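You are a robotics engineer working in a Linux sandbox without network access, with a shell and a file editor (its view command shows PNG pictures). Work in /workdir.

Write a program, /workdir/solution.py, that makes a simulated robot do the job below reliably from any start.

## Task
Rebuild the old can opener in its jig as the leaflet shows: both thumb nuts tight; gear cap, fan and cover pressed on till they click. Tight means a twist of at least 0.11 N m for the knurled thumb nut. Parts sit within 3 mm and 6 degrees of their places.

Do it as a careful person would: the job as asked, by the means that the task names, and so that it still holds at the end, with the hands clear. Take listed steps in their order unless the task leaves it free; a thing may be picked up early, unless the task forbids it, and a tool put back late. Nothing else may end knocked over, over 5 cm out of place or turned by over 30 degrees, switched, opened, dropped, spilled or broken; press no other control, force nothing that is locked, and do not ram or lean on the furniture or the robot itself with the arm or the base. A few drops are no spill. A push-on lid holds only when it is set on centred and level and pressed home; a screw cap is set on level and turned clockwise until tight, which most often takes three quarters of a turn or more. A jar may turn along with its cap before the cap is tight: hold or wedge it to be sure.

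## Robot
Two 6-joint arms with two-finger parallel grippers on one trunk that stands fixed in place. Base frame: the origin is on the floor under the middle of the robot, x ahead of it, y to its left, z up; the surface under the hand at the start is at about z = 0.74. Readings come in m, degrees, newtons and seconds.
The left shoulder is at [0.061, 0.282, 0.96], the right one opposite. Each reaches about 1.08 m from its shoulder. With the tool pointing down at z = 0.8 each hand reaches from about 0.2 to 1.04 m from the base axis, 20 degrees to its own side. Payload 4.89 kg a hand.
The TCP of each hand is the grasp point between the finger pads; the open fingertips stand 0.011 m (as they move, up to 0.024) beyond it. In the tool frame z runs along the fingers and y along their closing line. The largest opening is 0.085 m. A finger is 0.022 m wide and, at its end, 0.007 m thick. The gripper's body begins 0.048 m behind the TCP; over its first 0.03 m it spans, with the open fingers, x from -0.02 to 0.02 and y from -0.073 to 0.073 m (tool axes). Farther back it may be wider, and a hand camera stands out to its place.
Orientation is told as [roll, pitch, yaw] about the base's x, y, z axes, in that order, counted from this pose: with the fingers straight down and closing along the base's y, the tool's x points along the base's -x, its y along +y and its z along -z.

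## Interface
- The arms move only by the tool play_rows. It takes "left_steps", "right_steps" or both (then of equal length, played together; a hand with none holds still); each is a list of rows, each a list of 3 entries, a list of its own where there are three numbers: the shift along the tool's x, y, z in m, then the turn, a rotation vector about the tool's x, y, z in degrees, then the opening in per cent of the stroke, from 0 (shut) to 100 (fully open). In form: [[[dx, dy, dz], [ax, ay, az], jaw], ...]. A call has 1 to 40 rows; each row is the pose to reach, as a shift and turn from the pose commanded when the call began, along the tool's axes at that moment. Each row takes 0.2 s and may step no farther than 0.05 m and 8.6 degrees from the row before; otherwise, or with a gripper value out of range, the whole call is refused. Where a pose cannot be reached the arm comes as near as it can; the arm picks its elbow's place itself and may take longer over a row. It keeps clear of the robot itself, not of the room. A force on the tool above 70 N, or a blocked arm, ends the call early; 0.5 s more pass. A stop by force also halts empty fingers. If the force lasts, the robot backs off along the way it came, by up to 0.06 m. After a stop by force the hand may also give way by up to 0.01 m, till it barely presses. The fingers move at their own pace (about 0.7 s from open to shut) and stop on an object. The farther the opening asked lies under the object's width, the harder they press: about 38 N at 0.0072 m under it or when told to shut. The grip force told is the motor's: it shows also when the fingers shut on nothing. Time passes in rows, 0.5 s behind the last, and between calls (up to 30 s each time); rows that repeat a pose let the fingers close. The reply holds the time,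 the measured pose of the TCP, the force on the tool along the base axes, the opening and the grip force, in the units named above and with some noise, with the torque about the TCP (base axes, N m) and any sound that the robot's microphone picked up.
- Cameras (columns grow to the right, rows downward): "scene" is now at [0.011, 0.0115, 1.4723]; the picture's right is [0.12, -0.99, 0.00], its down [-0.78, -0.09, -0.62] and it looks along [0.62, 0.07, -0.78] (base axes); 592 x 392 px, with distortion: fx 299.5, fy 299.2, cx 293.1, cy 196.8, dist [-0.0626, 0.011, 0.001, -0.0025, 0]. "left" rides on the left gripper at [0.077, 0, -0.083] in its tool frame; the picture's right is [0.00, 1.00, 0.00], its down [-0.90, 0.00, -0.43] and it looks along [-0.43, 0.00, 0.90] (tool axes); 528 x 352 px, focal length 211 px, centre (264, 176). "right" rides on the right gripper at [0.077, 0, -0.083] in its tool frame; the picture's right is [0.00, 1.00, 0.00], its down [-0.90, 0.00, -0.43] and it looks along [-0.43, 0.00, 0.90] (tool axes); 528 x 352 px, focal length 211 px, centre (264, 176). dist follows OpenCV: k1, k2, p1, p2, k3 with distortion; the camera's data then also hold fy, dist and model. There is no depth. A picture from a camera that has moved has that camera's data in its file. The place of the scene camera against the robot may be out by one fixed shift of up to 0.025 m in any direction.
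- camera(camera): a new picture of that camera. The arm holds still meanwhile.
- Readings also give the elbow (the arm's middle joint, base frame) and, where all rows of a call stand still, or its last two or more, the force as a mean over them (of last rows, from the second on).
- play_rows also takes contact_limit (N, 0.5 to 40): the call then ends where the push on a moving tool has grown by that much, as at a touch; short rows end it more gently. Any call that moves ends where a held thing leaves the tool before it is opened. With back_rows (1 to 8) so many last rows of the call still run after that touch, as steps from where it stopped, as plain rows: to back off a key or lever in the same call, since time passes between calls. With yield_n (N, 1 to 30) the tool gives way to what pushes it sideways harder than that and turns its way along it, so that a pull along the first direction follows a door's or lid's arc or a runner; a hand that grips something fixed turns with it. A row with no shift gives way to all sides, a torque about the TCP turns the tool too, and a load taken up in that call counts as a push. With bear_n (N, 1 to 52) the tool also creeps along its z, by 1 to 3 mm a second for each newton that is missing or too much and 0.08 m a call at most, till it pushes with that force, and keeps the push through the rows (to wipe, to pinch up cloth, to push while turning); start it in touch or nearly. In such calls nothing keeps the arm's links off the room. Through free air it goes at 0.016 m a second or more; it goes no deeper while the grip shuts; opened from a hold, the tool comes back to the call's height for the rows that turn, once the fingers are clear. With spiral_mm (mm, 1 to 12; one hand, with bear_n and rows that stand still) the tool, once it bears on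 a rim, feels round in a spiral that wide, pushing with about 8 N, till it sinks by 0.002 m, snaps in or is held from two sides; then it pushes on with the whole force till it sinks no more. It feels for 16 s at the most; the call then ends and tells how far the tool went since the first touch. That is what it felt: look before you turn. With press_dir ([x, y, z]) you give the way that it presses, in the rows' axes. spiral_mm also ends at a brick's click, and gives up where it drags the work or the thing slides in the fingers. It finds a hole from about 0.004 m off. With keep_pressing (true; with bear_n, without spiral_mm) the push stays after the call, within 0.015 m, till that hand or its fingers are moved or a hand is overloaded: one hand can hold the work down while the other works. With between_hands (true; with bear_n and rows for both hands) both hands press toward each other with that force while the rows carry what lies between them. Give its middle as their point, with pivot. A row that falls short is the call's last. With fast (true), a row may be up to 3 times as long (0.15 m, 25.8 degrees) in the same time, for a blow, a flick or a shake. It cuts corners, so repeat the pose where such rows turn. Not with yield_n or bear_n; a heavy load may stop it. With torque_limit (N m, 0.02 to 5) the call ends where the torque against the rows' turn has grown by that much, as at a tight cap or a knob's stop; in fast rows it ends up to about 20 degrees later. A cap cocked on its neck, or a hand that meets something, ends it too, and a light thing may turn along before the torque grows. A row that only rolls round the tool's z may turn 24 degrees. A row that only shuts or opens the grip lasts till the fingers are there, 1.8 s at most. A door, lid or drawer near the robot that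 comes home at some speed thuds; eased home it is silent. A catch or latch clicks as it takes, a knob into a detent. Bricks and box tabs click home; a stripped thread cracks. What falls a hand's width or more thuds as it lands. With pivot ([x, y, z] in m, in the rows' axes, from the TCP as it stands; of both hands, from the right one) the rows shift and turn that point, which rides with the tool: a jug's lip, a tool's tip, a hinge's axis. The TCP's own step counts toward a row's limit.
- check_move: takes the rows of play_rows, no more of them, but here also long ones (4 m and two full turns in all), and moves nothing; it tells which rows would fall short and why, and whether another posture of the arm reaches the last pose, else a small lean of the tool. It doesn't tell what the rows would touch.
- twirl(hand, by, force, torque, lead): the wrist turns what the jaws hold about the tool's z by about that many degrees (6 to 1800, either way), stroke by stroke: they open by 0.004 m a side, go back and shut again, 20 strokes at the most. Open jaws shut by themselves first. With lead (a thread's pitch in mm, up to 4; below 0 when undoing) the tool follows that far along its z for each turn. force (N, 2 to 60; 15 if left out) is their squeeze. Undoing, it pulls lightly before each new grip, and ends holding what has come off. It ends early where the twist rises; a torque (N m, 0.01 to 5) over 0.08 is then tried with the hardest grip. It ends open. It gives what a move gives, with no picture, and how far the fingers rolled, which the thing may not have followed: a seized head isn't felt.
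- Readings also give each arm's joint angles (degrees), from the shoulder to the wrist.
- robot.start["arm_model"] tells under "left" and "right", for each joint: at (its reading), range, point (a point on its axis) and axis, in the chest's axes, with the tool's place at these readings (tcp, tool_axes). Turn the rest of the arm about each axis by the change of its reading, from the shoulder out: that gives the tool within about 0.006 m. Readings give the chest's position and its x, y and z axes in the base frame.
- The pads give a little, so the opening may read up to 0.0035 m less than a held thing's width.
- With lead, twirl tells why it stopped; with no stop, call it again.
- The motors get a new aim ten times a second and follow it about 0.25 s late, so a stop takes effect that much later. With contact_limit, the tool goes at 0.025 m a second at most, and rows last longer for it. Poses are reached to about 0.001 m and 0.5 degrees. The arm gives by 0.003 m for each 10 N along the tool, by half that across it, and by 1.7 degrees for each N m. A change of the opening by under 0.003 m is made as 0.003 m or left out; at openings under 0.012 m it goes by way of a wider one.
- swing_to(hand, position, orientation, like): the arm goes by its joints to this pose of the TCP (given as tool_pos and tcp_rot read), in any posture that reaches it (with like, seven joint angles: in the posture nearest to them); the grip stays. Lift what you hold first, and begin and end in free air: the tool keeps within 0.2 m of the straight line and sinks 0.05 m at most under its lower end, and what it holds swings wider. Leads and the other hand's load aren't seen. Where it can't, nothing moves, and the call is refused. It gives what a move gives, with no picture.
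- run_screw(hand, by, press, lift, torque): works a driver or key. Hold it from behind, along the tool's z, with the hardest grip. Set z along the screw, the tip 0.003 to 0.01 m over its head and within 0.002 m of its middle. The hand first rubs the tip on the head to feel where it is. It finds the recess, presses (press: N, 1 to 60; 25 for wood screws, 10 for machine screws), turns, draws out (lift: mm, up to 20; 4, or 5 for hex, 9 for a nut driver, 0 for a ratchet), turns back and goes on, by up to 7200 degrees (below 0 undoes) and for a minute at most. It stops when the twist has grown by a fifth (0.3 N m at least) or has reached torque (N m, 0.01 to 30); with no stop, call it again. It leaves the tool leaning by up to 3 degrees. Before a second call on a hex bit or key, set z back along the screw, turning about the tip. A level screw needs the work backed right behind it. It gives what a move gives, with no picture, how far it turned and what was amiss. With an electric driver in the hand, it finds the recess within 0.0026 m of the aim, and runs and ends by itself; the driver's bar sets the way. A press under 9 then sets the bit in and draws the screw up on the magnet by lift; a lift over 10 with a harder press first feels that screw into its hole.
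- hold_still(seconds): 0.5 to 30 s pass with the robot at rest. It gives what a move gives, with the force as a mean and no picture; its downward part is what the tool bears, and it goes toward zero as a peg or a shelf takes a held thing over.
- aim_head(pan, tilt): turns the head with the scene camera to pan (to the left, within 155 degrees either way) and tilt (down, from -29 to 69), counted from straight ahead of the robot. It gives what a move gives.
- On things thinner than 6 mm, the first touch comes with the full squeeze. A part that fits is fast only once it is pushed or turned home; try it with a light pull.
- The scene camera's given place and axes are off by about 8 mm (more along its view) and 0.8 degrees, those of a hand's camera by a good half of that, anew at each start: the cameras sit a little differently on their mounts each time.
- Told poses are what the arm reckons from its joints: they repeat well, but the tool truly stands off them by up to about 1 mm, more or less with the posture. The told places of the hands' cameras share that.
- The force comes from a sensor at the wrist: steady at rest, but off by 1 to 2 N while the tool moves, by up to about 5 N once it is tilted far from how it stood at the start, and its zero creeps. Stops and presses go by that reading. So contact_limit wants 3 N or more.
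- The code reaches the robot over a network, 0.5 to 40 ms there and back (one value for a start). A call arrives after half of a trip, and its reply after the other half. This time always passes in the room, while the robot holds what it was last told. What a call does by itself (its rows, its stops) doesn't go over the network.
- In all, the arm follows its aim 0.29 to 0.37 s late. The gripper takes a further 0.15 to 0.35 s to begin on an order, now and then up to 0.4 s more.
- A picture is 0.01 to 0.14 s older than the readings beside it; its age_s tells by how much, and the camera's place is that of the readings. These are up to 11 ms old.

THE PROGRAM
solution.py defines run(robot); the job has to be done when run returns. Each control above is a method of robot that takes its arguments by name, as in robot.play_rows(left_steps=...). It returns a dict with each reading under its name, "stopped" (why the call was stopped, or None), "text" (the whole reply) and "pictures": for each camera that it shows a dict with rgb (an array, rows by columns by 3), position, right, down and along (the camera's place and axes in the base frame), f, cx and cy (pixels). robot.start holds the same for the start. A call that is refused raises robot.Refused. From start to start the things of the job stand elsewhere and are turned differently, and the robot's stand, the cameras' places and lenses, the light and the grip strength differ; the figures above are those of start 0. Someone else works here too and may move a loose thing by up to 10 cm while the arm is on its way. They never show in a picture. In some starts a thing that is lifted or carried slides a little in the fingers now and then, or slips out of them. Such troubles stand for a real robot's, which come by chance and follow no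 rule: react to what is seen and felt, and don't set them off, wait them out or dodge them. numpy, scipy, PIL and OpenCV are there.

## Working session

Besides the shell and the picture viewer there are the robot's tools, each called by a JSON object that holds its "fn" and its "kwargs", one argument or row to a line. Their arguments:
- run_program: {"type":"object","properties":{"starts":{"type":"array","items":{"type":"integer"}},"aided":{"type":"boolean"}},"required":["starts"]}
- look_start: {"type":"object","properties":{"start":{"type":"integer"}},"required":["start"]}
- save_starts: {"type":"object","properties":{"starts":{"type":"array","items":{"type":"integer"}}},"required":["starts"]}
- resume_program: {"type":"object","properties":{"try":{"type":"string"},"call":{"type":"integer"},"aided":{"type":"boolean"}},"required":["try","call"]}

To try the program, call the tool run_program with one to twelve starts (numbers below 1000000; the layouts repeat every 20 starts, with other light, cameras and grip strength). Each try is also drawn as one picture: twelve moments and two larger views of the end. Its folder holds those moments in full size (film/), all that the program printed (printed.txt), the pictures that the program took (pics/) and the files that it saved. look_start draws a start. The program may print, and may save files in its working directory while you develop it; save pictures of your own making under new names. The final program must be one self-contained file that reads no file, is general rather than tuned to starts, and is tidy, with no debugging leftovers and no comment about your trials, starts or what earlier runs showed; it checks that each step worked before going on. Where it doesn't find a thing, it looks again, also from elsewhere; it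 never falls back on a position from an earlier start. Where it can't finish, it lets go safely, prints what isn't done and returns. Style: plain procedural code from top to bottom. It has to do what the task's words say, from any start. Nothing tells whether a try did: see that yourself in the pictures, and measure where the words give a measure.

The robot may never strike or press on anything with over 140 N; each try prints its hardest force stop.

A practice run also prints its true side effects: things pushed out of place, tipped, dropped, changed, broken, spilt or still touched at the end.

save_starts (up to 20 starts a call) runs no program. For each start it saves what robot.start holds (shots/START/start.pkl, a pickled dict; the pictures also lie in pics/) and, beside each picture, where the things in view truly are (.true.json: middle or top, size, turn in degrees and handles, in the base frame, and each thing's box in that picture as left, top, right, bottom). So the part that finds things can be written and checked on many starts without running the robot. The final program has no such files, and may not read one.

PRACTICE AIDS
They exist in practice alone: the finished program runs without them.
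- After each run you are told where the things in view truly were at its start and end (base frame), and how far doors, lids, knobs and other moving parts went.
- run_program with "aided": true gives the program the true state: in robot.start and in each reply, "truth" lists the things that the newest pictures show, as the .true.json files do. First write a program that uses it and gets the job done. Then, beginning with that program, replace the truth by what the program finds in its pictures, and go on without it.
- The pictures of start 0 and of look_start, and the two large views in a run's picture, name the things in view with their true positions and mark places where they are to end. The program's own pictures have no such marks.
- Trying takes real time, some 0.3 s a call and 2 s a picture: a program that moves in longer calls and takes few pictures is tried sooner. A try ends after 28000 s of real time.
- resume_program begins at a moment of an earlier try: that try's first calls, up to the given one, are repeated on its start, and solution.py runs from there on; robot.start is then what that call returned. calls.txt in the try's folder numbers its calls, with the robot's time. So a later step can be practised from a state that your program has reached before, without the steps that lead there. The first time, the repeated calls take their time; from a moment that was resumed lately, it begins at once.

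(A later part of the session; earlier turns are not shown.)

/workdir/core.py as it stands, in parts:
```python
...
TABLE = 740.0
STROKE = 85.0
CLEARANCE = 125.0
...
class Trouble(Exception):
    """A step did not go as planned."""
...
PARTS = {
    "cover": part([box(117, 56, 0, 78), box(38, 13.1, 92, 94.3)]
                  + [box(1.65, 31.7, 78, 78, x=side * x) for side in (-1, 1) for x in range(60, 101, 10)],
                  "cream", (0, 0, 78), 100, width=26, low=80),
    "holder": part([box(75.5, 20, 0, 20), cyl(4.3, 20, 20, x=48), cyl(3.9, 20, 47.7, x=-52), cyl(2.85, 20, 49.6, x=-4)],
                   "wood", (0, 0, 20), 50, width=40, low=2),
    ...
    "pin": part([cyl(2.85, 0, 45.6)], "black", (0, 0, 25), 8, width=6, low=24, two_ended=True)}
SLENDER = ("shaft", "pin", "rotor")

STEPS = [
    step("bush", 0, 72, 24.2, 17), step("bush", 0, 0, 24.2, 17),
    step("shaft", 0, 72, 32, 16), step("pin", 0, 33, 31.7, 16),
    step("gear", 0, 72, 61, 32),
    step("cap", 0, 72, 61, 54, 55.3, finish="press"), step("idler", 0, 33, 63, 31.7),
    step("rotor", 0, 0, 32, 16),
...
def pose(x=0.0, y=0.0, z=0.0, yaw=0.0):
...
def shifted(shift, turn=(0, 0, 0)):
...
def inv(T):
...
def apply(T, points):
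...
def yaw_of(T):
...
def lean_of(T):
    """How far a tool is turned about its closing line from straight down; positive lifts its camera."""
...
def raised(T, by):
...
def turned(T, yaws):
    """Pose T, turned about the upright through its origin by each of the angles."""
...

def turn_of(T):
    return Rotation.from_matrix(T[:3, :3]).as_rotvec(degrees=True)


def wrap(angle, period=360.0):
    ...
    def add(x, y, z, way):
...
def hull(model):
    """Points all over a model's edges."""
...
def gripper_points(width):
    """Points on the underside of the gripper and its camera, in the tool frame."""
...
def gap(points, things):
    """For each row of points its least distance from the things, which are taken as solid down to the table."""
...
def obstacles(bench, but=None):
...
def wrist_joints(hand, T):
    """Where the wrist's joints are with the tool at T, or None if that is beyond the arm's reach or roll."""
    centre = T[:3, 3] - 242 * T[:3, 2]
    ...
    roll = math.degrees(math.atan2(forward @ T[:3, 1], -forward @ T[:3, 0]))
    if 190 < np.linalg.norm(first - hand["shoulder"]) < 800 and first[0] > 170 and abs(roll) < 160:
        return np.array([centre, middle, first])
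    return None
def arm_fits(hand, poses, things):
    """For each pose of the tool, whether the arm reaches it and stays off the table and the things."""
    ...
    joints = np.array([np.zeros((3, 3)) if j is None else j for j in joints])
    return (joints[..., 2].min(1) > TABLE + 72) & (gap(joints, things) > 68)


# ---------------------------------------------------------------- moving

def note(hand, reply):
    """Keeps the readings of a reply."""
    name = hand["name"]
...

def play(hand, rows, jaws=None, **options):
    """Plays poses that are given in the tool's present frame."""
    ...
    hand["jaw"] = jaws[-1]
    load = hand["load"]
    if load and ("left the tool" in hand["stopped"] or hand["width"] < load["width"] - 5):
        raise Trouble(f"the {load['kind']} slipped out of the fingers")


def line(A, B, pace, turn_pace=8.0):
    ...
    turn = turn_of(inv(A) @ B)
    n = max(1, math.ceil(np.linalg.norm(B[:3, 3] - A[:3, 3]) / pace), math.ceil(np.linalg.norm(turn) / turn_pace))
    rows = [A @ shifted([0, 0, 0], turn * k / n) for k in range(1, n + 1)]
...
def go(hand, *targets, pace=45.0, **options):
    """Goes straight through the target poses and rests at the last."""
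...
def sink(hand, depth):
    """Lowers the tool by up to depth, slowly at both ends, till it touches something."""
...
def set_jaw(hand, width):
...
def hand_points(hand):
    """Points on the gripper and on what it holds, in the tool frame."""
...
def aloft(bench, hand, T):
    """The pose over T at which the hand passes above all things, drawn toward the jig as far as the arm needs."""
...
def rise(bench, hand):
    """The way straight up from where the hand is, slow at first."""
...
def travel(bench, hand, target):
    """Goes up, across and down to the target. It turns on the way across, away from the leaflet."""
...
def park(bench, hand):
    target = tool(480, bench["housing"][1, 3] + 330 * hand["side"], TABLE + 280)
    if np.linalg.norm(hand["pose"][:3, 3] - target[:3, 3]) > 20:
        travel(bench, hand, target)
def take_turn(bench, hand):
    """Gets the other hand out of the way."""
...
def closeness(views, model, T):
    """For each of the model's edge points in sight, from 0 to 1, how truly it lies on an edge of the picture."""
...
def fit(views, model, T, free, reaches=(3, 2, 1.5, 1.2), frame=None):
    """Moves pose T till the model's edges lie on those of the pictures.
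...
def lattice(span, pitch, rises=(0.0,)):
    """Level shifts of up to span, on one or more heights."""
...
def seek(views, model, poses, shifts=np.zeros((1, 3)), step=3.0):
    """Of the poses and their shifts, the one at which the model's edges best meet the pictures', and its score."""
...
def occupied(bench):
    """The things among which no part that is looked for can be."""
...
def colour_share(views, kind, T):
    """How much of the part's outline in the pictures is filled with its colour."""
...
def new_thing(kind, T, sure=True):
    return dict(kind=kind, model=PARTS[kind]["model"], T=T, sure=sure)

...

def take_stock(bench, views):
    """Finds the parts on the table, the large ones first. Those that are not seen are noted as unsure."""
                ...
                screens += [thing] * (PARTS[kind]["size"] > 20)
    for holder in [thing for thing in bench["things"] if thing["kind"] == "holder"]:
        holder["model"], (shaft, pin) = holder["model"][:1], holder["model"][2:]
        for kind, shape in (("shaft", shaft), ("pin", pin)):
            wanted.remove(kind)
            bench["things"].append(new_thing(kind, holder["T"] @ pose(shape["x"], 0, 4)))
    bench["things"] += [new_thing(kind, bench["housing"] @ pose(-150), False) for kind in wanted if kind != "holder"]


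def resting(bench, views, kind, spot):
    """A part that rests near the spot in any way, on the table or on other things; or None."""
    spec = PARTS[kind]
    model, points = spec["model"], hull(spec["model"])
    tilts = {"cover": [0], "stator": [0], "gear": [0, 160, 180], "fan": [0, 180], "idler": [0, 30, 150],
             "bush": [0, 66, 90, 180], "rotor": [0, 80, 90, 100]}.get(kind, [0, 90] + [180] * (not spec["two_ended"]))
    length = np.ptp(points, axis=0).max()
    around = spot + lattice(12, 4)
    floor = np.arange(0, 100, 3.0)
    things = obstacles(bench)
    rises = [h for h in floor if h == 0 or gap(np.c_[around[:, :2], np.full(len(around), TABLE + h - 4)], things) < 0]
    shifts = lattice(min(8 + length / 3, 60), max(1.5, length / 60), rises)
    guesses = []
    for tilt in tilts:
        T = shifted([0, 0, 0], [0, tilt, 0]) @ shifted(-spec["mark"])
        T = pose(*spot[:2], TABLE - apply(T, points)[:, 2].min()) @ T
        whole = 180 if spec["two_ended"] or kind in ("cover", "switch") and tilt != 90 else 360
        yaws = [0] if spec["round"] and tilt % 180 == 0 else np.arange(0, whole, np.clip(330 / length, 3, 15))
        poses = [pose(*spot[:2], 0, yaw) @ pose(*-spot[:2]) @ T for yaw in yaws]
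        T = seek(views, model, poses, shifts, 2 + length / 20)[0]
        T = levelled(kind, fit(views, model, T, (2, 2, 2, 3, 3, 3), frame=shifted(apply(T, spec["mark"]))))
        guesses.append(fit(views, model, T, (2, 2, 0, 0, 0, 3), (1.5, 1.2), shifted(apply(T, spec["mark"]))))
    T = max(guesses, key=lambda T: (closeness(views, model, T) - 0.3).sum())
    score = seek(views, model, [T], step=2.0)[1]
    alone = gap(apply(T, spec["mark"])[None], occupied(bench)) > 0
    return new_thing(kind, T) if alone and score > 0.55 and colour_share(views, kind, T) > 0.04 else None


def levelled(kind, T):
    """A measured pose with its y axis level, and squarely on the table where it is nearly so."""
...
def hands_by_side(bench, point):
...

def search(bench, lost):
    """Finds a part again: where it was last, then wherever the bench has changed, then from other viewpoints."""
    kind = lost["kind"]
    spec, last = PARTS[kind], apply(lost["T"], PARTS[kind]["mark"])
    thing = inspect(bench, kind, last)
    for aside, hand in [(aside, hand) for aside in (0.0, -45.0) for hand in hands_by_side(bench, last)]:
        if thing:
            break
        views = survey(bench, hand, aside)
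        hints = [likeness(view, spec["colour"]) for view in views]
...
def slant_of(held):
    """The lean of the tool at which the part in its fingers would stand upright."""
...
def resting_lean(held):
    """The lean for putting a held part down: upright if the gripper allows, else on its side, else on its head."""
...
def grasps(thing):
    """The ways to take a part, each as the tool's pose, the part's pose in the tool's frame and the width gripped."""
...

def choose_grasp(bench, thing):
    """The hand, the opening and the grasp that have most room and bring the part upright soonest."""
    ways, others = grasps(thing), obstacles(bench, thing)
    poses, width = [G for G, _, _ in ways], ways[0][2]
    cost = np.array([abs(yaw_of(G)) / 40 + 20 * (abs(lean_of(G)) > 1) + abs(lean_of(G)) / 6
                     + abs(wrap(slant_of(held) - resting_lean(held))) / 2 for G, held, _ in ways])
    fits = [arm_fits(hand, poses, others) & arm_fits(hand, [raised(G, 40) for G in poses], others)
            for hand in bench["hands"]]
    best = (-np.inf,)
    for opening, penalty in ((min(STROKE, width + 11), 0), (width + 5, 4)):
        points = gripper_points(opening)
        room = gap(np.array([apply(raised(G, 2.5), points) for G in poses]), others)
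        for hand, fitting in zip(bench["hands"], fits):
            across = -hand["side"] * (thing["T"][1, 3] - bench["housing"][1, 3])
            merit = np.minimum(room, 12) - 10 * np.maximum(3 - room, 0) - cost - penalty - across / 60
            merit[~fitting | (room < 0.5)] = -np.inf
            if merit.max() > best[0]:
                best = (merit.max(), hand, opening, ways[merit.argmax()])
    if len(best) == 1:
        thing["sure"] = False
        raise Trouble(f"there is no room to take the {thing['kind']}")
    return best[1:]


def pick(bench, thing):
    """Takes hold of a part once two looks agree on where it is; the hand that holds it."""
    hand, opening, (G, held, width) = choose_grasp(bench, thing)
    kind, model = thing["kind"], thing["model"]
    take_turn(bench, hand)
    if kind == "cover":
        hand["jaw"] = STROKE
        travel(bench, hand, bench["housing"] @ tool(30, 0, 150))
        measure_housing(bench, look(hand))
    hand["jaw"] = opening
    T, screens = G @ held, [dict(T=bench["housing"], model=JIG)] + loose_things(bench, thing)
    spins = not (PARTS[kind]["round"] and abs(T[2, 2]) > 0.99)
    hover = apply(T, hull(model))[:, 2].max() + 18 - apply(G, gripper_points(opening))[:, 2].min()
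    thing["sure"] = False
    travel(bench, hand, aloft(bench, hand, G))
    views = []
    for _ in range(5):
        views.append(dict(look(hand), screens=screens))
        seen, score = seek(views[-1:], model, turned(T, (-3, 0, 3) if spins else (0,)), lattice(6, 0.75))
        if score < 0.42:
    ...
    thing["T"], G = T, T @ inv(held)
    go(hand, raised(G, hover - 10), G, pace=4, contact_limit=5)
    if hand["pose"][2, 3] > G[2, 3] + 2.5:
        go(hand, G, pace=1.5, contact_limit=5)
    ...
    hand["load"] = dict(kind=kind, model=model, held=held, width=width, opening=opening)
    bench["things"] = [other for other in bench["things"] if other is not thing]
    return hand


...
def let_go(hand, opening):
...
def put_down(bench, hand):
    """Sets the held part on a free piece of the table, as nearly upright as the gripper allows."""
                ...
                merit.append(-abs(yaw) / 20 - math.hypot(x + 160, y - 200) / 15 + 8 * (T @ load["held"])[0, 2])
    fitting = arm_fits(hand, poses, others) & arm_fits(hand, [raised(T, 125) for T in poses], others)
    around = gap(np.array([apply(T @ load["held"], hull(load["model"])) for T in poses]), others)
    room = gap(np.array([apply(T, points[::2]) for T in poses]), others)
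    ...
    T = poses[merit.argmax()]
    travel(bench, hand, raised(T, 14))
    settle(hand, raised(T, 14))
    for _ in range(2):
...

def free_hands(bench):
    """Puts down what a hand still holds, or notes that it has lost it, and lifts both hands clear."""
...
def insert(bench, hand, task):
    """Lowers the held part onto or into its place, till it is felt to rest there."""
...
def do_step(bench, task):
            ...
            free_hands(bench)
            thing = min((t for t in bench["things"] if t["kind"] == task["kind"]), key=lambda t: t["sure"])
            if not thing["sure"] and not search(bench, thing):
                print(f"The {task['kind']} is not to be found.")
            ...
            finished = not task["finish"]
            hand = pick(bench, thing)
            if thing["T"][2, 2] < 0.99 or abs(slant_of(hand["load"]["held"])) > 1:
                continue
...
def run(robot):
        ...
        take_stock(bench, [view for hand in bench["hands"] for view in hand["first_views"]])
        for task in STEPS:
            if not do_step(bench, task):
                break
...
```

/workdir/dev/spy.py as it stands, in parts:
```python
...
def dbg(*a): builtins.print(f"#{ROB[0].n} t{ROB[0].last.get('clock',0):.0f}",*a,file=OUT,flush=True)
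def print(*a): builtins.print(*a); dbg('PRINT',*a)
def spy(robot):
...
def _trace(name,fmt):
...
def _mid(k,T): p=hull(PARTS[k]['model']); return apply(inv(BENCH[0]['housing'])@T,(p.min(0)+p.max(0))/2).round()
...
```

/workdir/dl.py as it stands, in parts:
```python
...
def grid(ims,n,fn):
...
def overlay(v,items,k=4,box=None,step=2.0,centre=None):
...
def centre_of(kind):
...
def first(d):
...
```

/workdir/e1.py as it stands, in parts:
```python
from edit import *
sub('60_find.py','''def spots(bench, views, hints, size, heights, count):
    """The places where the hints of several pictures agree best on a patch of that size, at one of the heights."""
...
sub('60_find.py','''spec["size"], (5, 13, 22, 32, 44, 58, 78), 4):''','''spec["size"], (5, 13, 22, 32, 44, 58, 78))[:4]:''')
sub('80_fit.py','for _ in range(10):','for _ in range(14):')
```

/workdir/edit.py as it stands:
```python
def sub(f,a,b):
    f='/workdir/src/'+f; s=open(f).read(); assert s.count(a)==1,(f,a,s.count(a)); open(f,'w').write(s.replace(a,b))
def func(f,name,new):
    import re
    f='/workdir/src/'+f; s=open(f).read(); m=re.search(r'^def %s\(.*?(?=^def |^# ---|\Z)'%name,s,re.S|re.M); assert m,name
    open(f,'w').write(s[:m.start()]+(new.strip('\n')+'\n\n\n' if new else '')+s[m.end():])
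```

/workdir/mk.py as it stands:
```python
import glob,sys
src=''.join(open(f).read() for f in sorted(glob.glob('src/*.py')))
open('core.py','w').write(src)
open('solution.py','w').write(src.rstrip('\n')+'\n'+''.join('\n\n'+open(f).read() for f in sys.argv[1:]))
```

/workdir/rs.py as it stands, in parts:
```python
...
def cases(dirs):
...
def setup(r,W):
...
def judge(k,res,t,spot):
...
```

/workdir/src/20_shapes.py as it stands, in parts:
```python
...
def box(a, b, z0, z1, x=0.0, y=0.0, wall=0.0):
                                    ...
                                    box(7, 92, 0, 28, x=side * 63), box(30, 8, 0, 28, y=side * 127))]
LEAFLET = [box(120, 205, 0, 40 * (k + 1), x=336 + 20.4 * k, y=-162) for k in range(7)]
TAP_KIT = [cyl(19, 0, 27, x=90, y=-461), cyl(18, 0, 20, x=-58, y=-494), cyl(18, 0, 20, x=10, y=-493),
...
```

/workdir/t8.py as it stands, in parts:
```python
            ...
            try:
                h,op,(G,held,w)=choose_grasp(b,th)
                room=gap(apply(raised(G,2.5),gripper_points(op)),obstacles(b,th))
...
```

```bash
cd /workdir && cp -r src src_ctx4 && cat > e2.py <<'EOF'
from edit import *
sub('35_room.py','if 190 < np.linalg.norm(first - hand["shoulder"]) < 800 and first[0] > 170 and','if 158 < np.linalg.norm(first - hand["shoulder"]) < 800 and first[0] > 173 and')

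# holder
sub('60_find.py','''    for holder in [thing for thing in bench["things"] if thing["kind"] == "holder"]:
        holder["model"], (shaft, pin) = holder["model"][:1], holder["model"][2:]
        for kind, shape in (("shaft", shaft), ("pin", pin)):
            wanted.remove(kind)
            bench["things"].append(new_thing(kind, holder["T"] @ pose(shape["x"], 0, 4)))
    bench["things"] += [new_thing(kind, bench["housing"] @ pose(-150), False) for kind in wanted if kind != "holder"]
''','''    unseen = {kind: new_thing(kind, bench["housing"] @ pose(-150), False) for kind in wanted}
    for kind, shape in zip(("shaft", "pin"), PARTS["holder"]["model"][2:]):
        unseen[kind]["slot"] = shape["x"]
    bench["things"] += [dict(unseen[kind]) for kind in wanted]
    fill_holder(bench)
''')
sub('60_find.py','''def take_stock(bench, views):''','''def first_of(bench, kind):
    """A loose part of that kind; one whose place is in doubt comes first."""
    return min((thing for thing in bench["things"] if thing["kind"] == kind), key=lambda thing: thing["sure"])


def fill_holder(bench):
    """Notes the shaft and the pin as standing in their slots of the holder."""
    holder = first_of(bench, "holder")
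    holder["model"] = holder["model"][:1]
    for thing in bench["things"]:
        if "slot" in thing and holder["sure"]:
            thing.update(T=holder["T"] @ pose(thing["slot"], 0, 4), sure=True)


def take_stock(bench, views):''')
func('60_find.py','resting','''
def resting(bench, views, kind, spot):
    """A part that rests near the spot in any way, on the table or on other things; or None."""
    spec = PARTS[kind]
    model, points = spec["model"], hull(spec["model"])
    tilts = TILTS.get(kind, [0, 90] + [180] * (not spec["two_ended"]))
    length = np.ptp(points, axis=0).max()
    around, things = spot[:2] + lattice(12, 4)[:, :2], obstacles(bench)
    rises = [0] + [h for h in range(3, 100, 3) if gap(np.insert(around, 2, TABLE + h - 4, 1), things) < 0]
    shifts = lattice(min(8 + length / 3, 60), max(1.5, length / 60), rises)
    bare = [dict(view, screens=[]) for view in views]
    guesses = []
    for tilt in tilts:
        T = shifted([0, 0, 0], [0, tilt, 0]) @ shifted(-spec["mark"])
        T = raised(T, TABLE - apply(T, points)[:, 2].min())
        whole = 180 if spec["two_ended"] or kind in ("cover", "switch") and tilt != 90 else 360
        yaws = [0] if spec["round"] and tilt % 180 == 0 else np.arange(0, whole, np.clip(330 / length, 3, 15))
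        T = seek(bare, model, [pose(*spot[:2], 0, yaw) @ T for yaw in yaws], shifts, 2 + length / 20)[0]
        if length > 100:
            T = seek(views, model, turned(T, (-2, -1, 0, 1, 2)), lattice(14, 1.0))[0]
        T = levelled(kind, fit(views, model, T, (2, 2, 2, 3, 3, 3), frame=shifted(apply(T, spec["mark"]))))
        guesses.append(fit(views, model, T, (2, 2, 0, 0, 0, 3), (1.5, 1.2), shifted(apply(T, spec["mark"]))))
    T = max(guesses, key=lambda T: (closeness(views, model, T) - 0.3).sum())
    score = seek(views, model, [T], step=2.0)[1]
    alone = gap(apply(T, spec["mark"])[None], occupied(bench)) > 0
    return new_thing(kind, T) if alone and score > 0.55 and colour_share(views, kind, T) > 0.04 else None
''')
sub('20_shapes.py','''SLENDER = ("shaft", "pin", "rotor")
''','''SLENDER = ("shaft", "pin", "rotor")

# The tilts at which a part comes to rest, where these are not simply on its foot, its side or its head.
TILTS = {"cover": [0], "holder": [0], "stator": [0], "gear": [0, 160, 180], "idler": [0, 30, 150],
         "bush": [0, 66, 90, 180], "rotor": [0, 80, 90, 100]}
''')
sub('60_find.py','''def search(bench, lost):
    """Finds a part again: where it was last, then wherever the bench has changed, then from other viewpoints."""
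    kind = lost["kind"]
''','''def flipped(kind, T):
    """The pose of a two-ended part, with its ends exchanged."""
    return T @ shifted([0, 0, PARTS[kind]["model"][0]["z1"]], [0, 180, 0])


def search(bench, lost):
    """Finds a part again: where it was last, then wherever the bench has changed, then from other viewpoints."""
    kind = lost["kind"]
    if "slot" in lost:
        first_of(bench, "holder")["sure"] = False
        search(bench, first_of(bench, "holder"))
        fill_holder(bench)
        del lost["slot"]
    lost["sure"] = False
''')
sub('60_find.py','''    if thing:
        lost.update(thing)
    return bool(thing)''','''    if not thing:
        return False
    # Where the ends look alike, the head is the end that points as before, or the way that the part has toppled.
    moved = apply(thing["T"], spec["mark"]) - last
    if spec["two_ended"] and thing["T"][:3, 2] @ (lost["T"][:3, 2] + moved * [0.002, 0.002, 0]) < 0:
        thing["T"] = flipped(kind, thing["T"])
    lost.update(thing)
    return True''')
sub('60_find.py','''    return dict(kind=kind, model=PARTS[kind]["model"], T=T, sure=sure)''','''    return dict(kind=kind, model=PARTS[kind]["model"], T=T, sure=sure)''')

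func('70_hold.py','choose_grasp','''
def choose_grasp(bench, thing):
    """The hand, the opening and the grasp that have most room and bring the part upright soonest; or None."""
    ways, others = grasps(thing), obstacles(bench, thing)
    poses, width = [G for G, _, _ in ways], ways[0][2]
    cost = np.array([abs(yaw_of(G)) / 40 + 20 * (abs(lean_of(G)) > 1) + abs(lean_of(G)) / 6
                     + abs(wrap(slant_of(held) - resting_lean(held))) / 2 for G, held, _ in ways])
    for tried in thing.get("tried", []):
        cost += [15 * (apart(G, tried) < 15 and np.linalg.norm(turn_of(inv(G) @ tried)) < 35) for G in poses]
    best, best_merit = None, -np.inf
    for opening, penalty in ((min(STROKE, width + 11), 0), (width + 5, 4)):
        points = gripper_points(opening)
        room = gap(np.array([apply(raised(G, 2.5), points) for G in poses]), others)
        for hand in bench["hands"]:
            across = -hand["side"] * (thing["T"][1, 3] - bench["housing"][1, 3])
            merit = np.minimum(room, 12) - 10 * np.maximum(3 - room, 0) - cost - penalty - across / 60
            merit[(room < 0.5) | ~reaches(hand, poses, others)] = -np.inf
            if across < 200 and merit.max() > best_merit:
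                best, best_merit = (hand, opening, ways[merit.argmax()]), merit.max()
    return best


def draw_out(bench, thing):
    """Drags a part that the fingers cannot get round toward open room, with the shut fingertips resting on it."""
    others, points = obstacles(bench, thing), apply(thing["T"], hull(thing["model"]))
    hand = hands_by_side(bench, points[0])[0]
    fingers = np.array([apply(raised(G, 2.5), gripper_points(width + 11)[::3])
                        for G, _, width in grasps(thing) if abs(lean_of(G)) < 1])
    pulls = [pose(yaw=yaw)[:3, 0] * length for length in (15, 35) for yaw in range(0, 360, 30)]
    pull = max(pulls, key=lambda p: gap(fingers + p, others).max() + 5 * min(0, *gap(
        points + np.linspace(0.3, 1, 4)[:, None, None] * p + [0, 0, 3], others)))
    tips, poses = gripper_points(0), []
    for T in (tool(0, 0, 0, yaw, lean) for lean in (0, 25, -25, 45) for yaw in range(-150, 151, 30)):
        poses.append(shifted(summit(points) + summit(-apply(T, tips))) @ T)
    room = gap(np.array([apply(T, tips) + k * pull for T in poses for k in (0, 1)]).reshape(len(poses), -1, 3), others)
    merit = np.where(reaches(hand, poses, others) & (room > 1), np.minimum(room, 8), -np.inf)
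    thing["sure"] = False
    if not np.isfinite(merit.max()):
        raise Trouble(f"there is no room to take the {thing['kind']}")
    take_turn(bench, hand)
    hand["jaw"] = 0.0
    travel(bench, hand, aloft(bench, hand, poses[merit.argmax()]))
    go(hand, raised(poses[merit.argmax()], 10), pace=4, contact_limit=5)
    sink(hand, 14)
    go(hand, shifted(pull) @ hand["pose"], pace=3, bear_n=4)
    thing["T"] = shifted(pull) @ thing["T"]
''')
sub('70_hold.py','''def pick(bench, thing):
    """Takes hold of a part once two looks agree on where it is; the hand that holds it."""
    hand, opening, (G, held, width) = choose_grasp(bench, thing)
''','''def pick(bench, thing, hand, opening, grasp):
    """Takes hold of a part once two looks agree on where it is."""
    G, held, width = grasp
''')
sub('70_hold.py','''    thing["sure"] = False
    travel(bench, hand, aloft(bench, hand, G))
    views = []''','''    thing.update(sure=False, tried=thing.get("tried", []) + [G])
    travel(bench, hand, aloft(bench, hand, G))
    views, span = [], max(6, PARTS[kind]["size"] * 0.12)''')
sub('70_hold.py','lattice(6, 0.75))','lattice(span, 0.75))')
sub('70_hold.py','''    go(hand, raised(G, hover - 10), G, pace=4, contact_limit=5)
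''','''    if apart(hand["pose"], raised(G, hover)) > 10:
        raise Trouble(f"the arm does not reach the {kind}")
    go(hand, raised(G, hover - 10), G, pace=4, contact_limit=5)
''')
sub('70_hold.py','''    bench["things"] = [other for other in bench["things"] if other is not thing]
    return hand
''','''    bench["things"] = [other for other in bench["things"] if other is not thing]
''')
sub('70_hold.py','''    fitting = arm_fits(hand, poses, others) & arm_fits(hand, [raised(T, 125) for T in poses], others)
''','''    fitting = reaches(hand, poses, others, 125)
''')
sub('70_hold.py','''    travel(bench, hand, raised(T, 14))
    settle''','''    travel(bench, hand, aloft(bench, hand, T))
    go(hand, raised(T, 14), pace=4, contact_limit=8)
    if hand["stopped"]:
        bench["things"].append(new_thing("holder", hand["pose"] @ load["held"]))
        raise Trouble(f"something is in the way of the {load['kind']}")
    settle''')
func('70_hold.py','free_hands','''
def lift_clear(bench, hand):
    if apply(hand["pose"], hand_points(hand))[:, 2].min() < TABLE + CLEARANCE - 10:
        go(hand, *rise(bench, hand))


def free_hands(bench):
    """Puts down what a hand still holds, or notes that it has lost it, and lifts both hands clear."""
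    for hand in bench["hands"]:
        if has_lost(hand):
            bench["things"].append(new_thing(hand["load"]["kind"], pose(*hand["pose"][:2, 3], TABLE), False))
            hand["load"] = None
        lift_clear(bench, hand)
        if hand["load"]:
            put_down(bench, hand)
            lift_clear(bench, hand)
''')
sub('40_arm.py','''    load = hand["load"]
    if load and ("left the tool" in hand["stopped"] or hand["width"] < load["width"] - 5):
        raise Trouble(f"the {load['kind']} slipped out of the fingers")
''','''    if has_lost(hand):
        raise Trouble(f"the {hand['load']['kind']} slipped out of the fingers")
''')
sub('40_arm.py','''def play(hand, rows''','''def has_lost(hand):
    return hand["load"] and ("left the tool" in hand["stopped"] or hand["width"] < hand["load"]["width"] - 5)


def play(hand, rows''')
sub('40_arm.py','''    if np.linalg.norm(hand["pose"][:3, 3] - target[:3, 3]) > 20:''','''    if apart(hand["pose"], target) > 20:''')
sub('40_arm.py','''math.ceil(np.linalg.norm(B[:3, 3] - A[:3, 3]) / pace)''','''math.ceil(apart(A, B) / pace)''')
sub('30_geom.py','''def turn_of(T):''','''def apart(A, B):
    return float(np.linalg.norm(A[:3, 3] - B[:3, 3]))


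def summit(points):
    """The middle of the highest points."""
    return points[points[:, 2] > points[:, 2].max() - 0.6].mean(0)


def turn_of(T):''')
sub('35_room.py','''    return (joints[..., 2].min(1) > TABLE + 72) & (gap(joints, things) > 68)
''','''    return (joints[..., 2].min(1) > TABLE + 72) & (gap(joints, things) > 68)


def reaches(hand, poses, things, lift=40.0):
    """For each pose of the tool, whether the arm fits there and can lift straight up from it."""
    return arm_fits(hand, poses, things) & arm_fits(hand, [raised(T, lift) for T in poses], things)
''')
sub('80_fit.py','''            thing = min((t for t in bench["things"] if t["kind"] == task["kind"]), key=lambda t: t["sure"])
''','''            thing = first_of(bench, task["kind"])
''')
sub('80_fit.py','''            hand = pick(bench, thing)
''','''            choice = choose_grasp(bench, thing)
            if not choice:
                draw_out(bench, thing)
                continue
            hand = choice[0]
            pick(bench, thing, *choice)
''')
sub('90_run.py','''        for task in STEPS:
''','''        for thing in bench["things"]:
            if not thing["sure"] and "slot" not in thing:
                search(bench, thing)
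                fill_holder(bench)
        for task in STEPS:
''')
EOF
python3 e2.py && python3 mk.py && grep -n "reaches" core.py
```

```text
334:    """For each pose of the tool, whether the arm reaches it and stays off the table and the things."""
340:def reaches(hand, poses, things, lift=40.0):
568:def fit(views, model, T, free, reaches=(3, 2, 1.5, 1.2), frame=None):
582:    for reach in reaches:
1010:            merit[(room < 0.5) | ~reaches(hand, poses, others)] = -np.inf
1029:    merit = np.where(reaches(hand, poses, others) & (room > 1), np.minimum(room, 8), -np.inf)
1119:    fitting = reaches(hand, poses, others, 125)
```

```bash
cd /workdir && cat > e2.py <<'EOF'
from edit import *
sub('35_room.py','def reaches(','def can_reach(')
sub('70_hold.py','~reaches(','~can_reach(')
sub('70_hold.py','np.where(reaches(','np.where(can_reach(')
sub('70_hold.py','fitting = reaches(','fitting = can_reach(')
sub('70_hold.py','''    if not np.isfinite(merit.max()):
        raise Trouble(f"there is no room to put the {load['kind']} down")
    T = poses[merit.argmax()]
    travel(bench, hand, aloft(bench, hand, T))
    go(hand, raised(T, 14), pace=4, contact_limit=8)
    if hand["stopped"]:
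        bench["things"].append(new_thing("holder", hand["pose"] @ load["held"]))
        raise Trouble(f"something is in the way of the {load['kind']}")
''','''    while np.isfinite(merit.max()):
        T = poses[merit.argmax()]
        travel(bench, hand, aloft(bench, hand, T))
        go(hand, raised(T, 14), pace=4, contact_limit=8)
        if not hand["stopped"]:
            break
        merit[[apart(T, other) < 70 for other in poses]] = -np.inf
    else:
        raise Trouble(f"there is no room to put the {load['kind']} down")
''')
EOF
python3 e2.py && python3 mk.py && cat > t15.py <<'EOF'
from rs import *
from collections import Counter
C=Counter(); seen=set(); t0=time.time()
for d,n,r,t,W in cases(sys.argv[1:]):
    j0=judge(r['kind'],r['result'],t,r['spot']); key=(d,r['kind'],j0[0],t and tuple(np.round(np.array(t['centre'])*200)))
    if key in seen: continue
    seen.add(key); b,V=setup(r,W); res=resting(b,V,r['kind'],r['spot']); j=judge(r['kind'],res,t,r['spot']); C[j[0]]+=1
    if j[0]!=j0[0] or j[0] in('WRONG','FALSE','MISS'): print(d,n,r['kind'],j0[0],'->',j[0],'dist %.0f'%j[1],j[2],flush=True)
print(C,time.time()-t0)
EOF
(python3 t15.py 020_start7 020_start19 > o15a 2>&1 &  python3 t15.py 020_start8 020_start16 019_start1 019_start2 019_start13 > o15b 2>&1; wait); cat o15a o15b
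```

```text
020_start7 138 bush WRONG -> WRONG dist 5 (1.9, 71, 90)
020_start7 937 fan MISS -> ok dist 2 (0.6, 90, 94)
020_start7 1232 cover WRONG -> ok dist 0 (0.6, 0, 0)
020_start19 293 pin ok -> MISS dist 1 None
020_start19 679 idler WRONG -> WRONG dist 32 (1.1, 8, 0)
020_start19 997 nut MISS -> MISS dist 24 None
020_start19 1212 cover WRONG -> ok dist 0 (0.3, 0, 0)
Counter({'ok': 55, 'far': 9, 'neg': 5, 'WRONG': 2, 'MISS': 2}) 155.27341628074646
020_start8 98 bush MISS -> MISS dist 23 None
020_start8 155 bush WRONG -> WRONG dist 6 (2.8, 70, 90)
020_start8 236 pin ok -> MISS dist 6 None
020_start8 503 spacer FALSE -> FALSE dist 999 None
020_start16 130 shaft MISS -> ok dist 17 (1.7, 90, 90)
020_start16 279 shaft FALSE -> neg dist 307 None
020_start16 975 spacer MISS -> MISS dist 17 None
Counter({'ok': 55, 'far': 9, 'neg': 4, 'MISS': 3, 'WRONG': 1, 'FALSE': 1}) 160.24367904663086
```

```bash
cd /workdir && cat > t16.py <<'EOF'
from rs import *
import core
want={('020_start19',293),('020_start8',236),('020_start8',503),('020_start7',138)}
ims=[]
_cl=core.closeness
for d,n,r,t,W in cases(['020_start19','020_start8','020_start7']):
    if (d,n) not in want: continue
    b,V=setup(r,W); k=r['kind']; m=PARTS[k]['model']
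    print(d,n,k,t and (np.array(t['centre'])*1000,t['tilt']),'old',r['result'] and apply(r['result']['T'],centre_of(k)))
    G=[]
    def cl(views,model,T):
        c=_cl(views,model,T); G.append(T); print('   ',apply(T,centre_of(k)),T[:3,2],'n',len(c),'sum %.1f'%(c-.3).sum(),'score %.2f'%seek(views,model,[T],step=2.0)[1],'col %.2f'%colour_share(views,k,T)); return c
    core.closeness=cl; res=resting(b,V,k,r['spot'])
    ims+=[overlay(v,[(m,T) for T in G],3,(300,300),centre=r['spot']) for v in V]
grid(ims,6,'v/a.png')
EOF
python3 t16.py
```

```text
020_start19 293 pin (array([707., 256., 767.]), 0) old [707.43 256.12 766.81]
    [707.5  256.05 780.53] [-0.  0.  1.] n 168 sum 37.4 score 0.54 col 0.09
    [710.97 255.59 754.97] [0.99 0.13 0.  ] n 37 sum -5.7 score 0.26 col 0.08
020_start8 236 pin (array([652., 266., 767.]), 0) old [651.69 266.88 766.73]
    [651.65 266.96 780.54] [-0. -0.  1.] n 168 sum 30.4 score 0.51 col 0.10
    [654.66 267.31 742.85] [ 1. -0.  0.] n 15 sum -1.5 score 0.39 col 0.08
020_start8 503 spacer None old [ 477.14 -160.51  750.  ]
    [ 477.14 -160.51  750.  ] [0. 0. 1.] n 181 sum 86.3 score 0.79 col 0.29
    [ 473.91 -160.23  746.  ] [ 1.  0. -0.] n 173 sum -10.7 score 0.45 col 0.17
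020_start7 138 bush (array([616., 252., 749.]), 90) old [616.84 253.67 748.58]
    [616.06 255.02 747.5 ] [ 0. -0.  1.] n 193 sum 5.2 score 0.52 col 0.50
    [616.84 253.67 748.58] [0.62 0.71 0.32] n 222 sum 48.9 score 0.58 col 0.53
    [613.34 253.6  749.  ] [-0.66 -0.75  0.  ] n 233 sum 15.9 score 0.46 col 0.46
    [618.02 253.31 747.5 ] [-0. -0. -1.] n 285 sum 16.2 score 0.55 col 0.53
```

```bash
cd /workdir && cat > e2.py <<'EOF'
from edit import *
sub('60_find.py','''    rises = [0] + [h for h in range(3, 100, 3) if gap(np.insert(around, 2, TABLE + h - 4, 1), things) < 0]
    shifts = lattice(min(8 + length / 3, 60), max(1.5, length / 60), rises)
    bare = [dict(view, screens=[]) for view in views]
''','''    levels = [0] + [h for h in range(6, 100, 9) if gap(np.insert(around, 2, TABLE + h - 5, 1), things) < 0]
    shifts = lattice(min(8 + length / 3, 60), max(1.5, length / 60), (-3, 0, 3) if levels[1:] else (0,))
''')
sub('60_find.py','''        T = seek(bare, model, [pose(*spot[:2], 0, yaw) @ T for yaw in yaws], shifts, 2 + length / 20)[0]
''','''        poses = [pose(*spot[:2], level, yaw) @ T for level in levels for yaw in yaws]
        T = seek(views, model, poses, shifts, 2 + length / 20)[0]
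''')
EOF
python3 e2.py && python3 mk.py && (python3 t15.py 020_start7 020_start19 > o15a 2>&1 &  python3 t15.py 020_start8 020_start16 019_start1 019_start2 019_start13 > o15b 2>&1; wait); cat o15a o15b
```

```text
020_start7 138 bush WRONG -> WRONG dist 5 (1.9, 71, 90)
020_start7 937 fan MISS -> ok dist 2 (0.6, 90, 94)
020_start7 1232 cover WRONG -> ok dist 0 (0.6, 0, 0)
020_start19 679 idler WRONG -> WRONG dist 32 (1.1, 8, 0)
020_start19 997 nut MISS -> MISS dist 24 None
020_start19 1212 cover WRONG -> ok dist 0 (0.3, 0, 0)
Counter({'ok': 56, 'far': 9, 'neg': 5, 'WRONG': 2, 'MISS': 1}) 177.99519968032837
020_start8 98 bush MISS -> MISS dist 23 None
020_start8 155 bush WRONG -> WRONG dist 6 (2.8, 70, 90)
020_start8 503 spacer FALSE -> FALSE dist 999 None
020_start16 130 shaft MISS -> ok dist 17 (1.7, 90, 90)
020_start16 279 shaft FALSE -> neg dist 307 None
020_start16 975 spacer MISS -> MISS dist 17 None
Counter({'ok': 56, 'far': 9, 'neg': 4, 'MISS': 2, 'WRONG': 1, 'FALSE': 1}) 157.2477548122406
```

```bash
cd /workdir && cat > dev/plan.py <<'EOF'
import random
START=int(os.getcwd().split('start')[-1]); RNG=random.Random(START*7+int(os.getcwd().split('/')[-1][:3])); DROPPED=set(); DRAWN=set()
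PLAN={}
def _plan(key): return len(BENCH[0]['done']) in PLAN.get(START,{}).get(key,())
_trace('draw_out',lambda r,b,t:f"{t['kind']} to {_mid(t['kind'],t['T'])} F {np.array(ROB[0].last['left_ft_force'])} {np.array(ROB[0].last['right_ft_force'])}")
_insert2=insert
def insert(bench,hand,task):
    if _plan('drop') and id(task) not in DROPPED:
        DROPPED.add(id(task)); big=task['kind'] in('cover','stator','weight')
        h=RNG.uniform(15,45 if big else 80); lean=RNG.uniform(-25,25)*(not big); h+=22*(task['kind'] in('shaft','pin'))
        up=raised(hand['pose'],h); go(hand,up,up@shifted([0,0,0],[0,lean,0]),pace=15)
        load,jaw=hand['load'],hand['jaw']; let_go(hand,load['width']+RNG.uniform(.5,4)); go(hand,raised(hand['pose'],70)); set_jaw(hand,jaw); hand['load']=load
        dbg('DROP',task['kind'],'h %.0f lean %.0f'%(h,lean)); raise Trouble('test drop')
    _insert2(bench,hand,task)
_choose=choose_grasp
def choose_grasp(bench,thing):
    n=len(bench['done'])
    if _plan('invert') and ('i',n) not in DRAWN:
        DRAWN.add(('i',n)); thing['T']=flipped(thing['kind'],thing['T']); dbg('INVERTED')
    if _plan('draw') and id(STEPS[n]) in DROPPED and n not in DRAWN:
        DRAWN.add(n); dbg('FORCED DRAW from',_mid(thing['kind'],thing['T'])); return None
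    return _choose(bench,thing)
EOF
cat > dev/cfg.py <<'EOF'
PLAN={3:dict(invert=[12]),6:dict(drop=[1,3,7,8,11,15],draw=[1,3,7,8,11,15])}
EOF
sed -i 's/_trace(.pick.,lambda h,b,t:/_trace("pick",lambda r,b,t,h,*a:/' dev/spy.py && grep -n '_trace("pick"' dev/spy.py | cut -c1-80 && python3 mk.py dev/spy.py dev/plan.py dev/cfg.py && python3 -m py_compile solution.py && cat > t12.py <<'EOF'
from rs import *
import core
for d,n,r,t,W in cases(['020_start7','020_start19']):
    if (d,n) in {('020_start7',510),('020_start7',652),('020_start19',846)}:
        b,V=setup(r,W); th=r['result']; th['model']=PARTS[th['kind']]['model']
        b['hands']=[dict(name=n,side=sd,shoulder=np.array([60,420*sd,960.]),jaw=85,width=85,load=None,pose=np.eye(4)) for n,sd in (('right',-1),('left',1))]
        core.take_turn=core.travel=core.sink=lambda *a:None
        core.go=lambda h,T,**k: print('  go',h['name'],apply(inv(b['housing']),T[:3,3]),'yaw %.0f lean %.0f'%(yaw_of(T),lean_of(T))) if 'contact_limit' in k else None
        T0=th['T'].copy(); print(d,n,th['kind'],apply(inv(b['housing']),T0[:3,3]),T0[:3,2],choose_grasp(b,th)); t0=time.time()
        try: draw_out(b,th)
        except Trouble as e: print(e)
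        c=choose_grasp(b,th); print('  pull',(th['T']-T0)[:3,3],c and (c[0]['name'],c[1],round(yaw_of(c[2][0])),round(lean_of(c[2][0]))),time.time()-t0)
EOF
python3 t12.py; sed -i 's/h,op,(G,held,w)=choose_grasp(b,th)/h,op,(G,held,w)=choose_grasp(b,th) or (_ for _ in ()).throw(Trouble())/' t8.py; python3 t8.py | tail -22
```

```text
47:_trace("pick",lambda r,b,t,h,*a:f"{t['kind']} {h['name']} at {_rel(t['T'])} y
020_start7 510 rotor [ 89.91 -44.42  12.9 ] [ 0.2  -0.98 -0.  ] None
  go right [ 99.52 -91.35  60.02] yaw -120 lean 0
  pull [ 17.5  -30.31   0.  ] ('right', 37, 102, -35) 0.1618359088897705
020_start7 652 spacer [-179.13   63.05    6.  ] [-0.23  0.97  0.  ] None
  go left [-181.47   72.77   45.92] yaw -120 lean 0
  pull [-17.5  -30.31   0.  ] ('left', 23, -76, -35) 0.1436150074005127
020_start19 846 spacer [201.59  48.98   6.  ] [0.87 0.49 0.  ] None
there is no room to take the spacer
  pull [0. 0. 0.] None 0.14394927024841309
7 bridge [array([  24.48, -290.22,    0.  ])]
0 bridge(lean 0 room 4.9 op 9)
1
2
3
4 cover(lean -12 room 99.0 op 11)
5 cover(lean -12 room 99.0 op 11)
6 weight(lean 0 room 1.8 op 9)
7 gear(lean -12 room 21.3 op 11) idler(lean -12 room 76.0 op 11) cover(lean -24 room 99.0 op 11)
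8 rotor(lean -12 room 80.3 op 11) bridge(lean 0 room 4.9 op 9) switch(lean 0 room 3.9 op 11)
9
10
11
12
13 switch(lean 0 room 1.8 op 11) weight(lean 0 room 4.9 op 9)
14
15 weight(lean 0 room 3.2 op 9) cover(lean -12 room 91.1 op 11)
16
17
18
19 gear(lean -12 room 69.1 op 11) cover(lean -24 room 76.5 op 11)
60.10909461975098
```

```bash
cd /workdir && cat > e2.py <<'EOF'
from edit import *
sub('20_shapes.py','''LEAFLET = [box(120, 205, 0, 40 * (k + 1), x=336 + 20.4 * k, y=-162) for k in range(7)]''','''LEAFLET = [box(120, 205, 0, (k + 3) ** 2 * 1.7, x=336 + 0.51 * 1.7 * (k + 2) ** 2 * (k > 0), y=-162) for k in range(11)]''')
sub('20_shapes.py','''LEAFLET = [box(120, 205, 0, (k + 3) ** 2 * 1.7, x=336 + 0.51 * 1.7 * (k + 2) ** 2 * (k > 0), y=-162) for k in range(11)]''','''LEAFLET = [box(120, 205, 0, 1.2 * z + 15, x=336 + 0.51 * z, y=-162) for z in (0, 15, 33, 54, 80, 111, 148, 192, 225)]''')
EOF
python3 e2.py && python3 mk.py dev/spy.py dev/plan.py dev/cfg.py && python3 t12.py | tail -3
```

```text
020_start19 846 spacer [201.59  48.98   6.  ] [0.87 0.49 0.  ] None
there is no room to take the spacer
  pull [0. 0. 0.] None 0.1426689624786377
```

```bash
cd /workdir && cat > t17.py <<'EOF'
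from rs import *
for d,n,r,t,W in cases(['020_start19']):
    if n==846:
        b,V=setup(r,W); th=r['result']; th['model']=PARTS[th['kind']]['model']
        h=dict(name='left',side=1,shoulder=np.array([60,420,960.]))
        others,points=obstacles(b,th),apply(th['T'],hull(th['model'])); tips=gripper_points(0)
        print(b['housing'][:3,3],[(o['kind'],apply(inv(b['housing']),o['T'][:3,3]).round()) for o in others[2:] if apart(o['T'],th['T'])<220])
        for lean in (0,25,-25,45):
            for yaw in range(-150,151,60):
                T=tool(0,0,0,yaw,lean); T=shifted(summit(points)+summit(-apply(T,tips)))@T
                print(lean,yaw,'%.0f'%gap(apply(T,tips),others),wrist_joints(h,T) is not None,can_reach(h,[T],others)[0],end=' | ')
            print()
EOF
python3 t17.py
```

```text
[660.58  -0.7  740.  ] [('cover', array([299., 219.,   0.])), ('weight', array([ 181., -138.,    0.])), ('fan', array([174., 104.,   0.]))]
0 -150 -3 True True | 0 -90 -3 True True | 0 -30 -3 True True | 0 30 -3 True True | 0 90 -3 True True | 0 150 -28 False False | 
25 -150 1 True True | 25 -90 -15 False False | 25 -30 -22 False False | 25 30 -16 False False | 25 90 -0 True True | 25 150 -3 False False | 
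-25 -150 -24 False False | -25 -90 -0 True True | -25 -30 -2 True True | -25 30 1 True True | -25 90 -15 False False | -25 150 -52 False False | 
45 -150 2 True False | 45 -90 -22 False False | 45 -30 -60 False False | 45 30 -20 False False | 45 90 -4 True True | 45 150 2 False False | 
```

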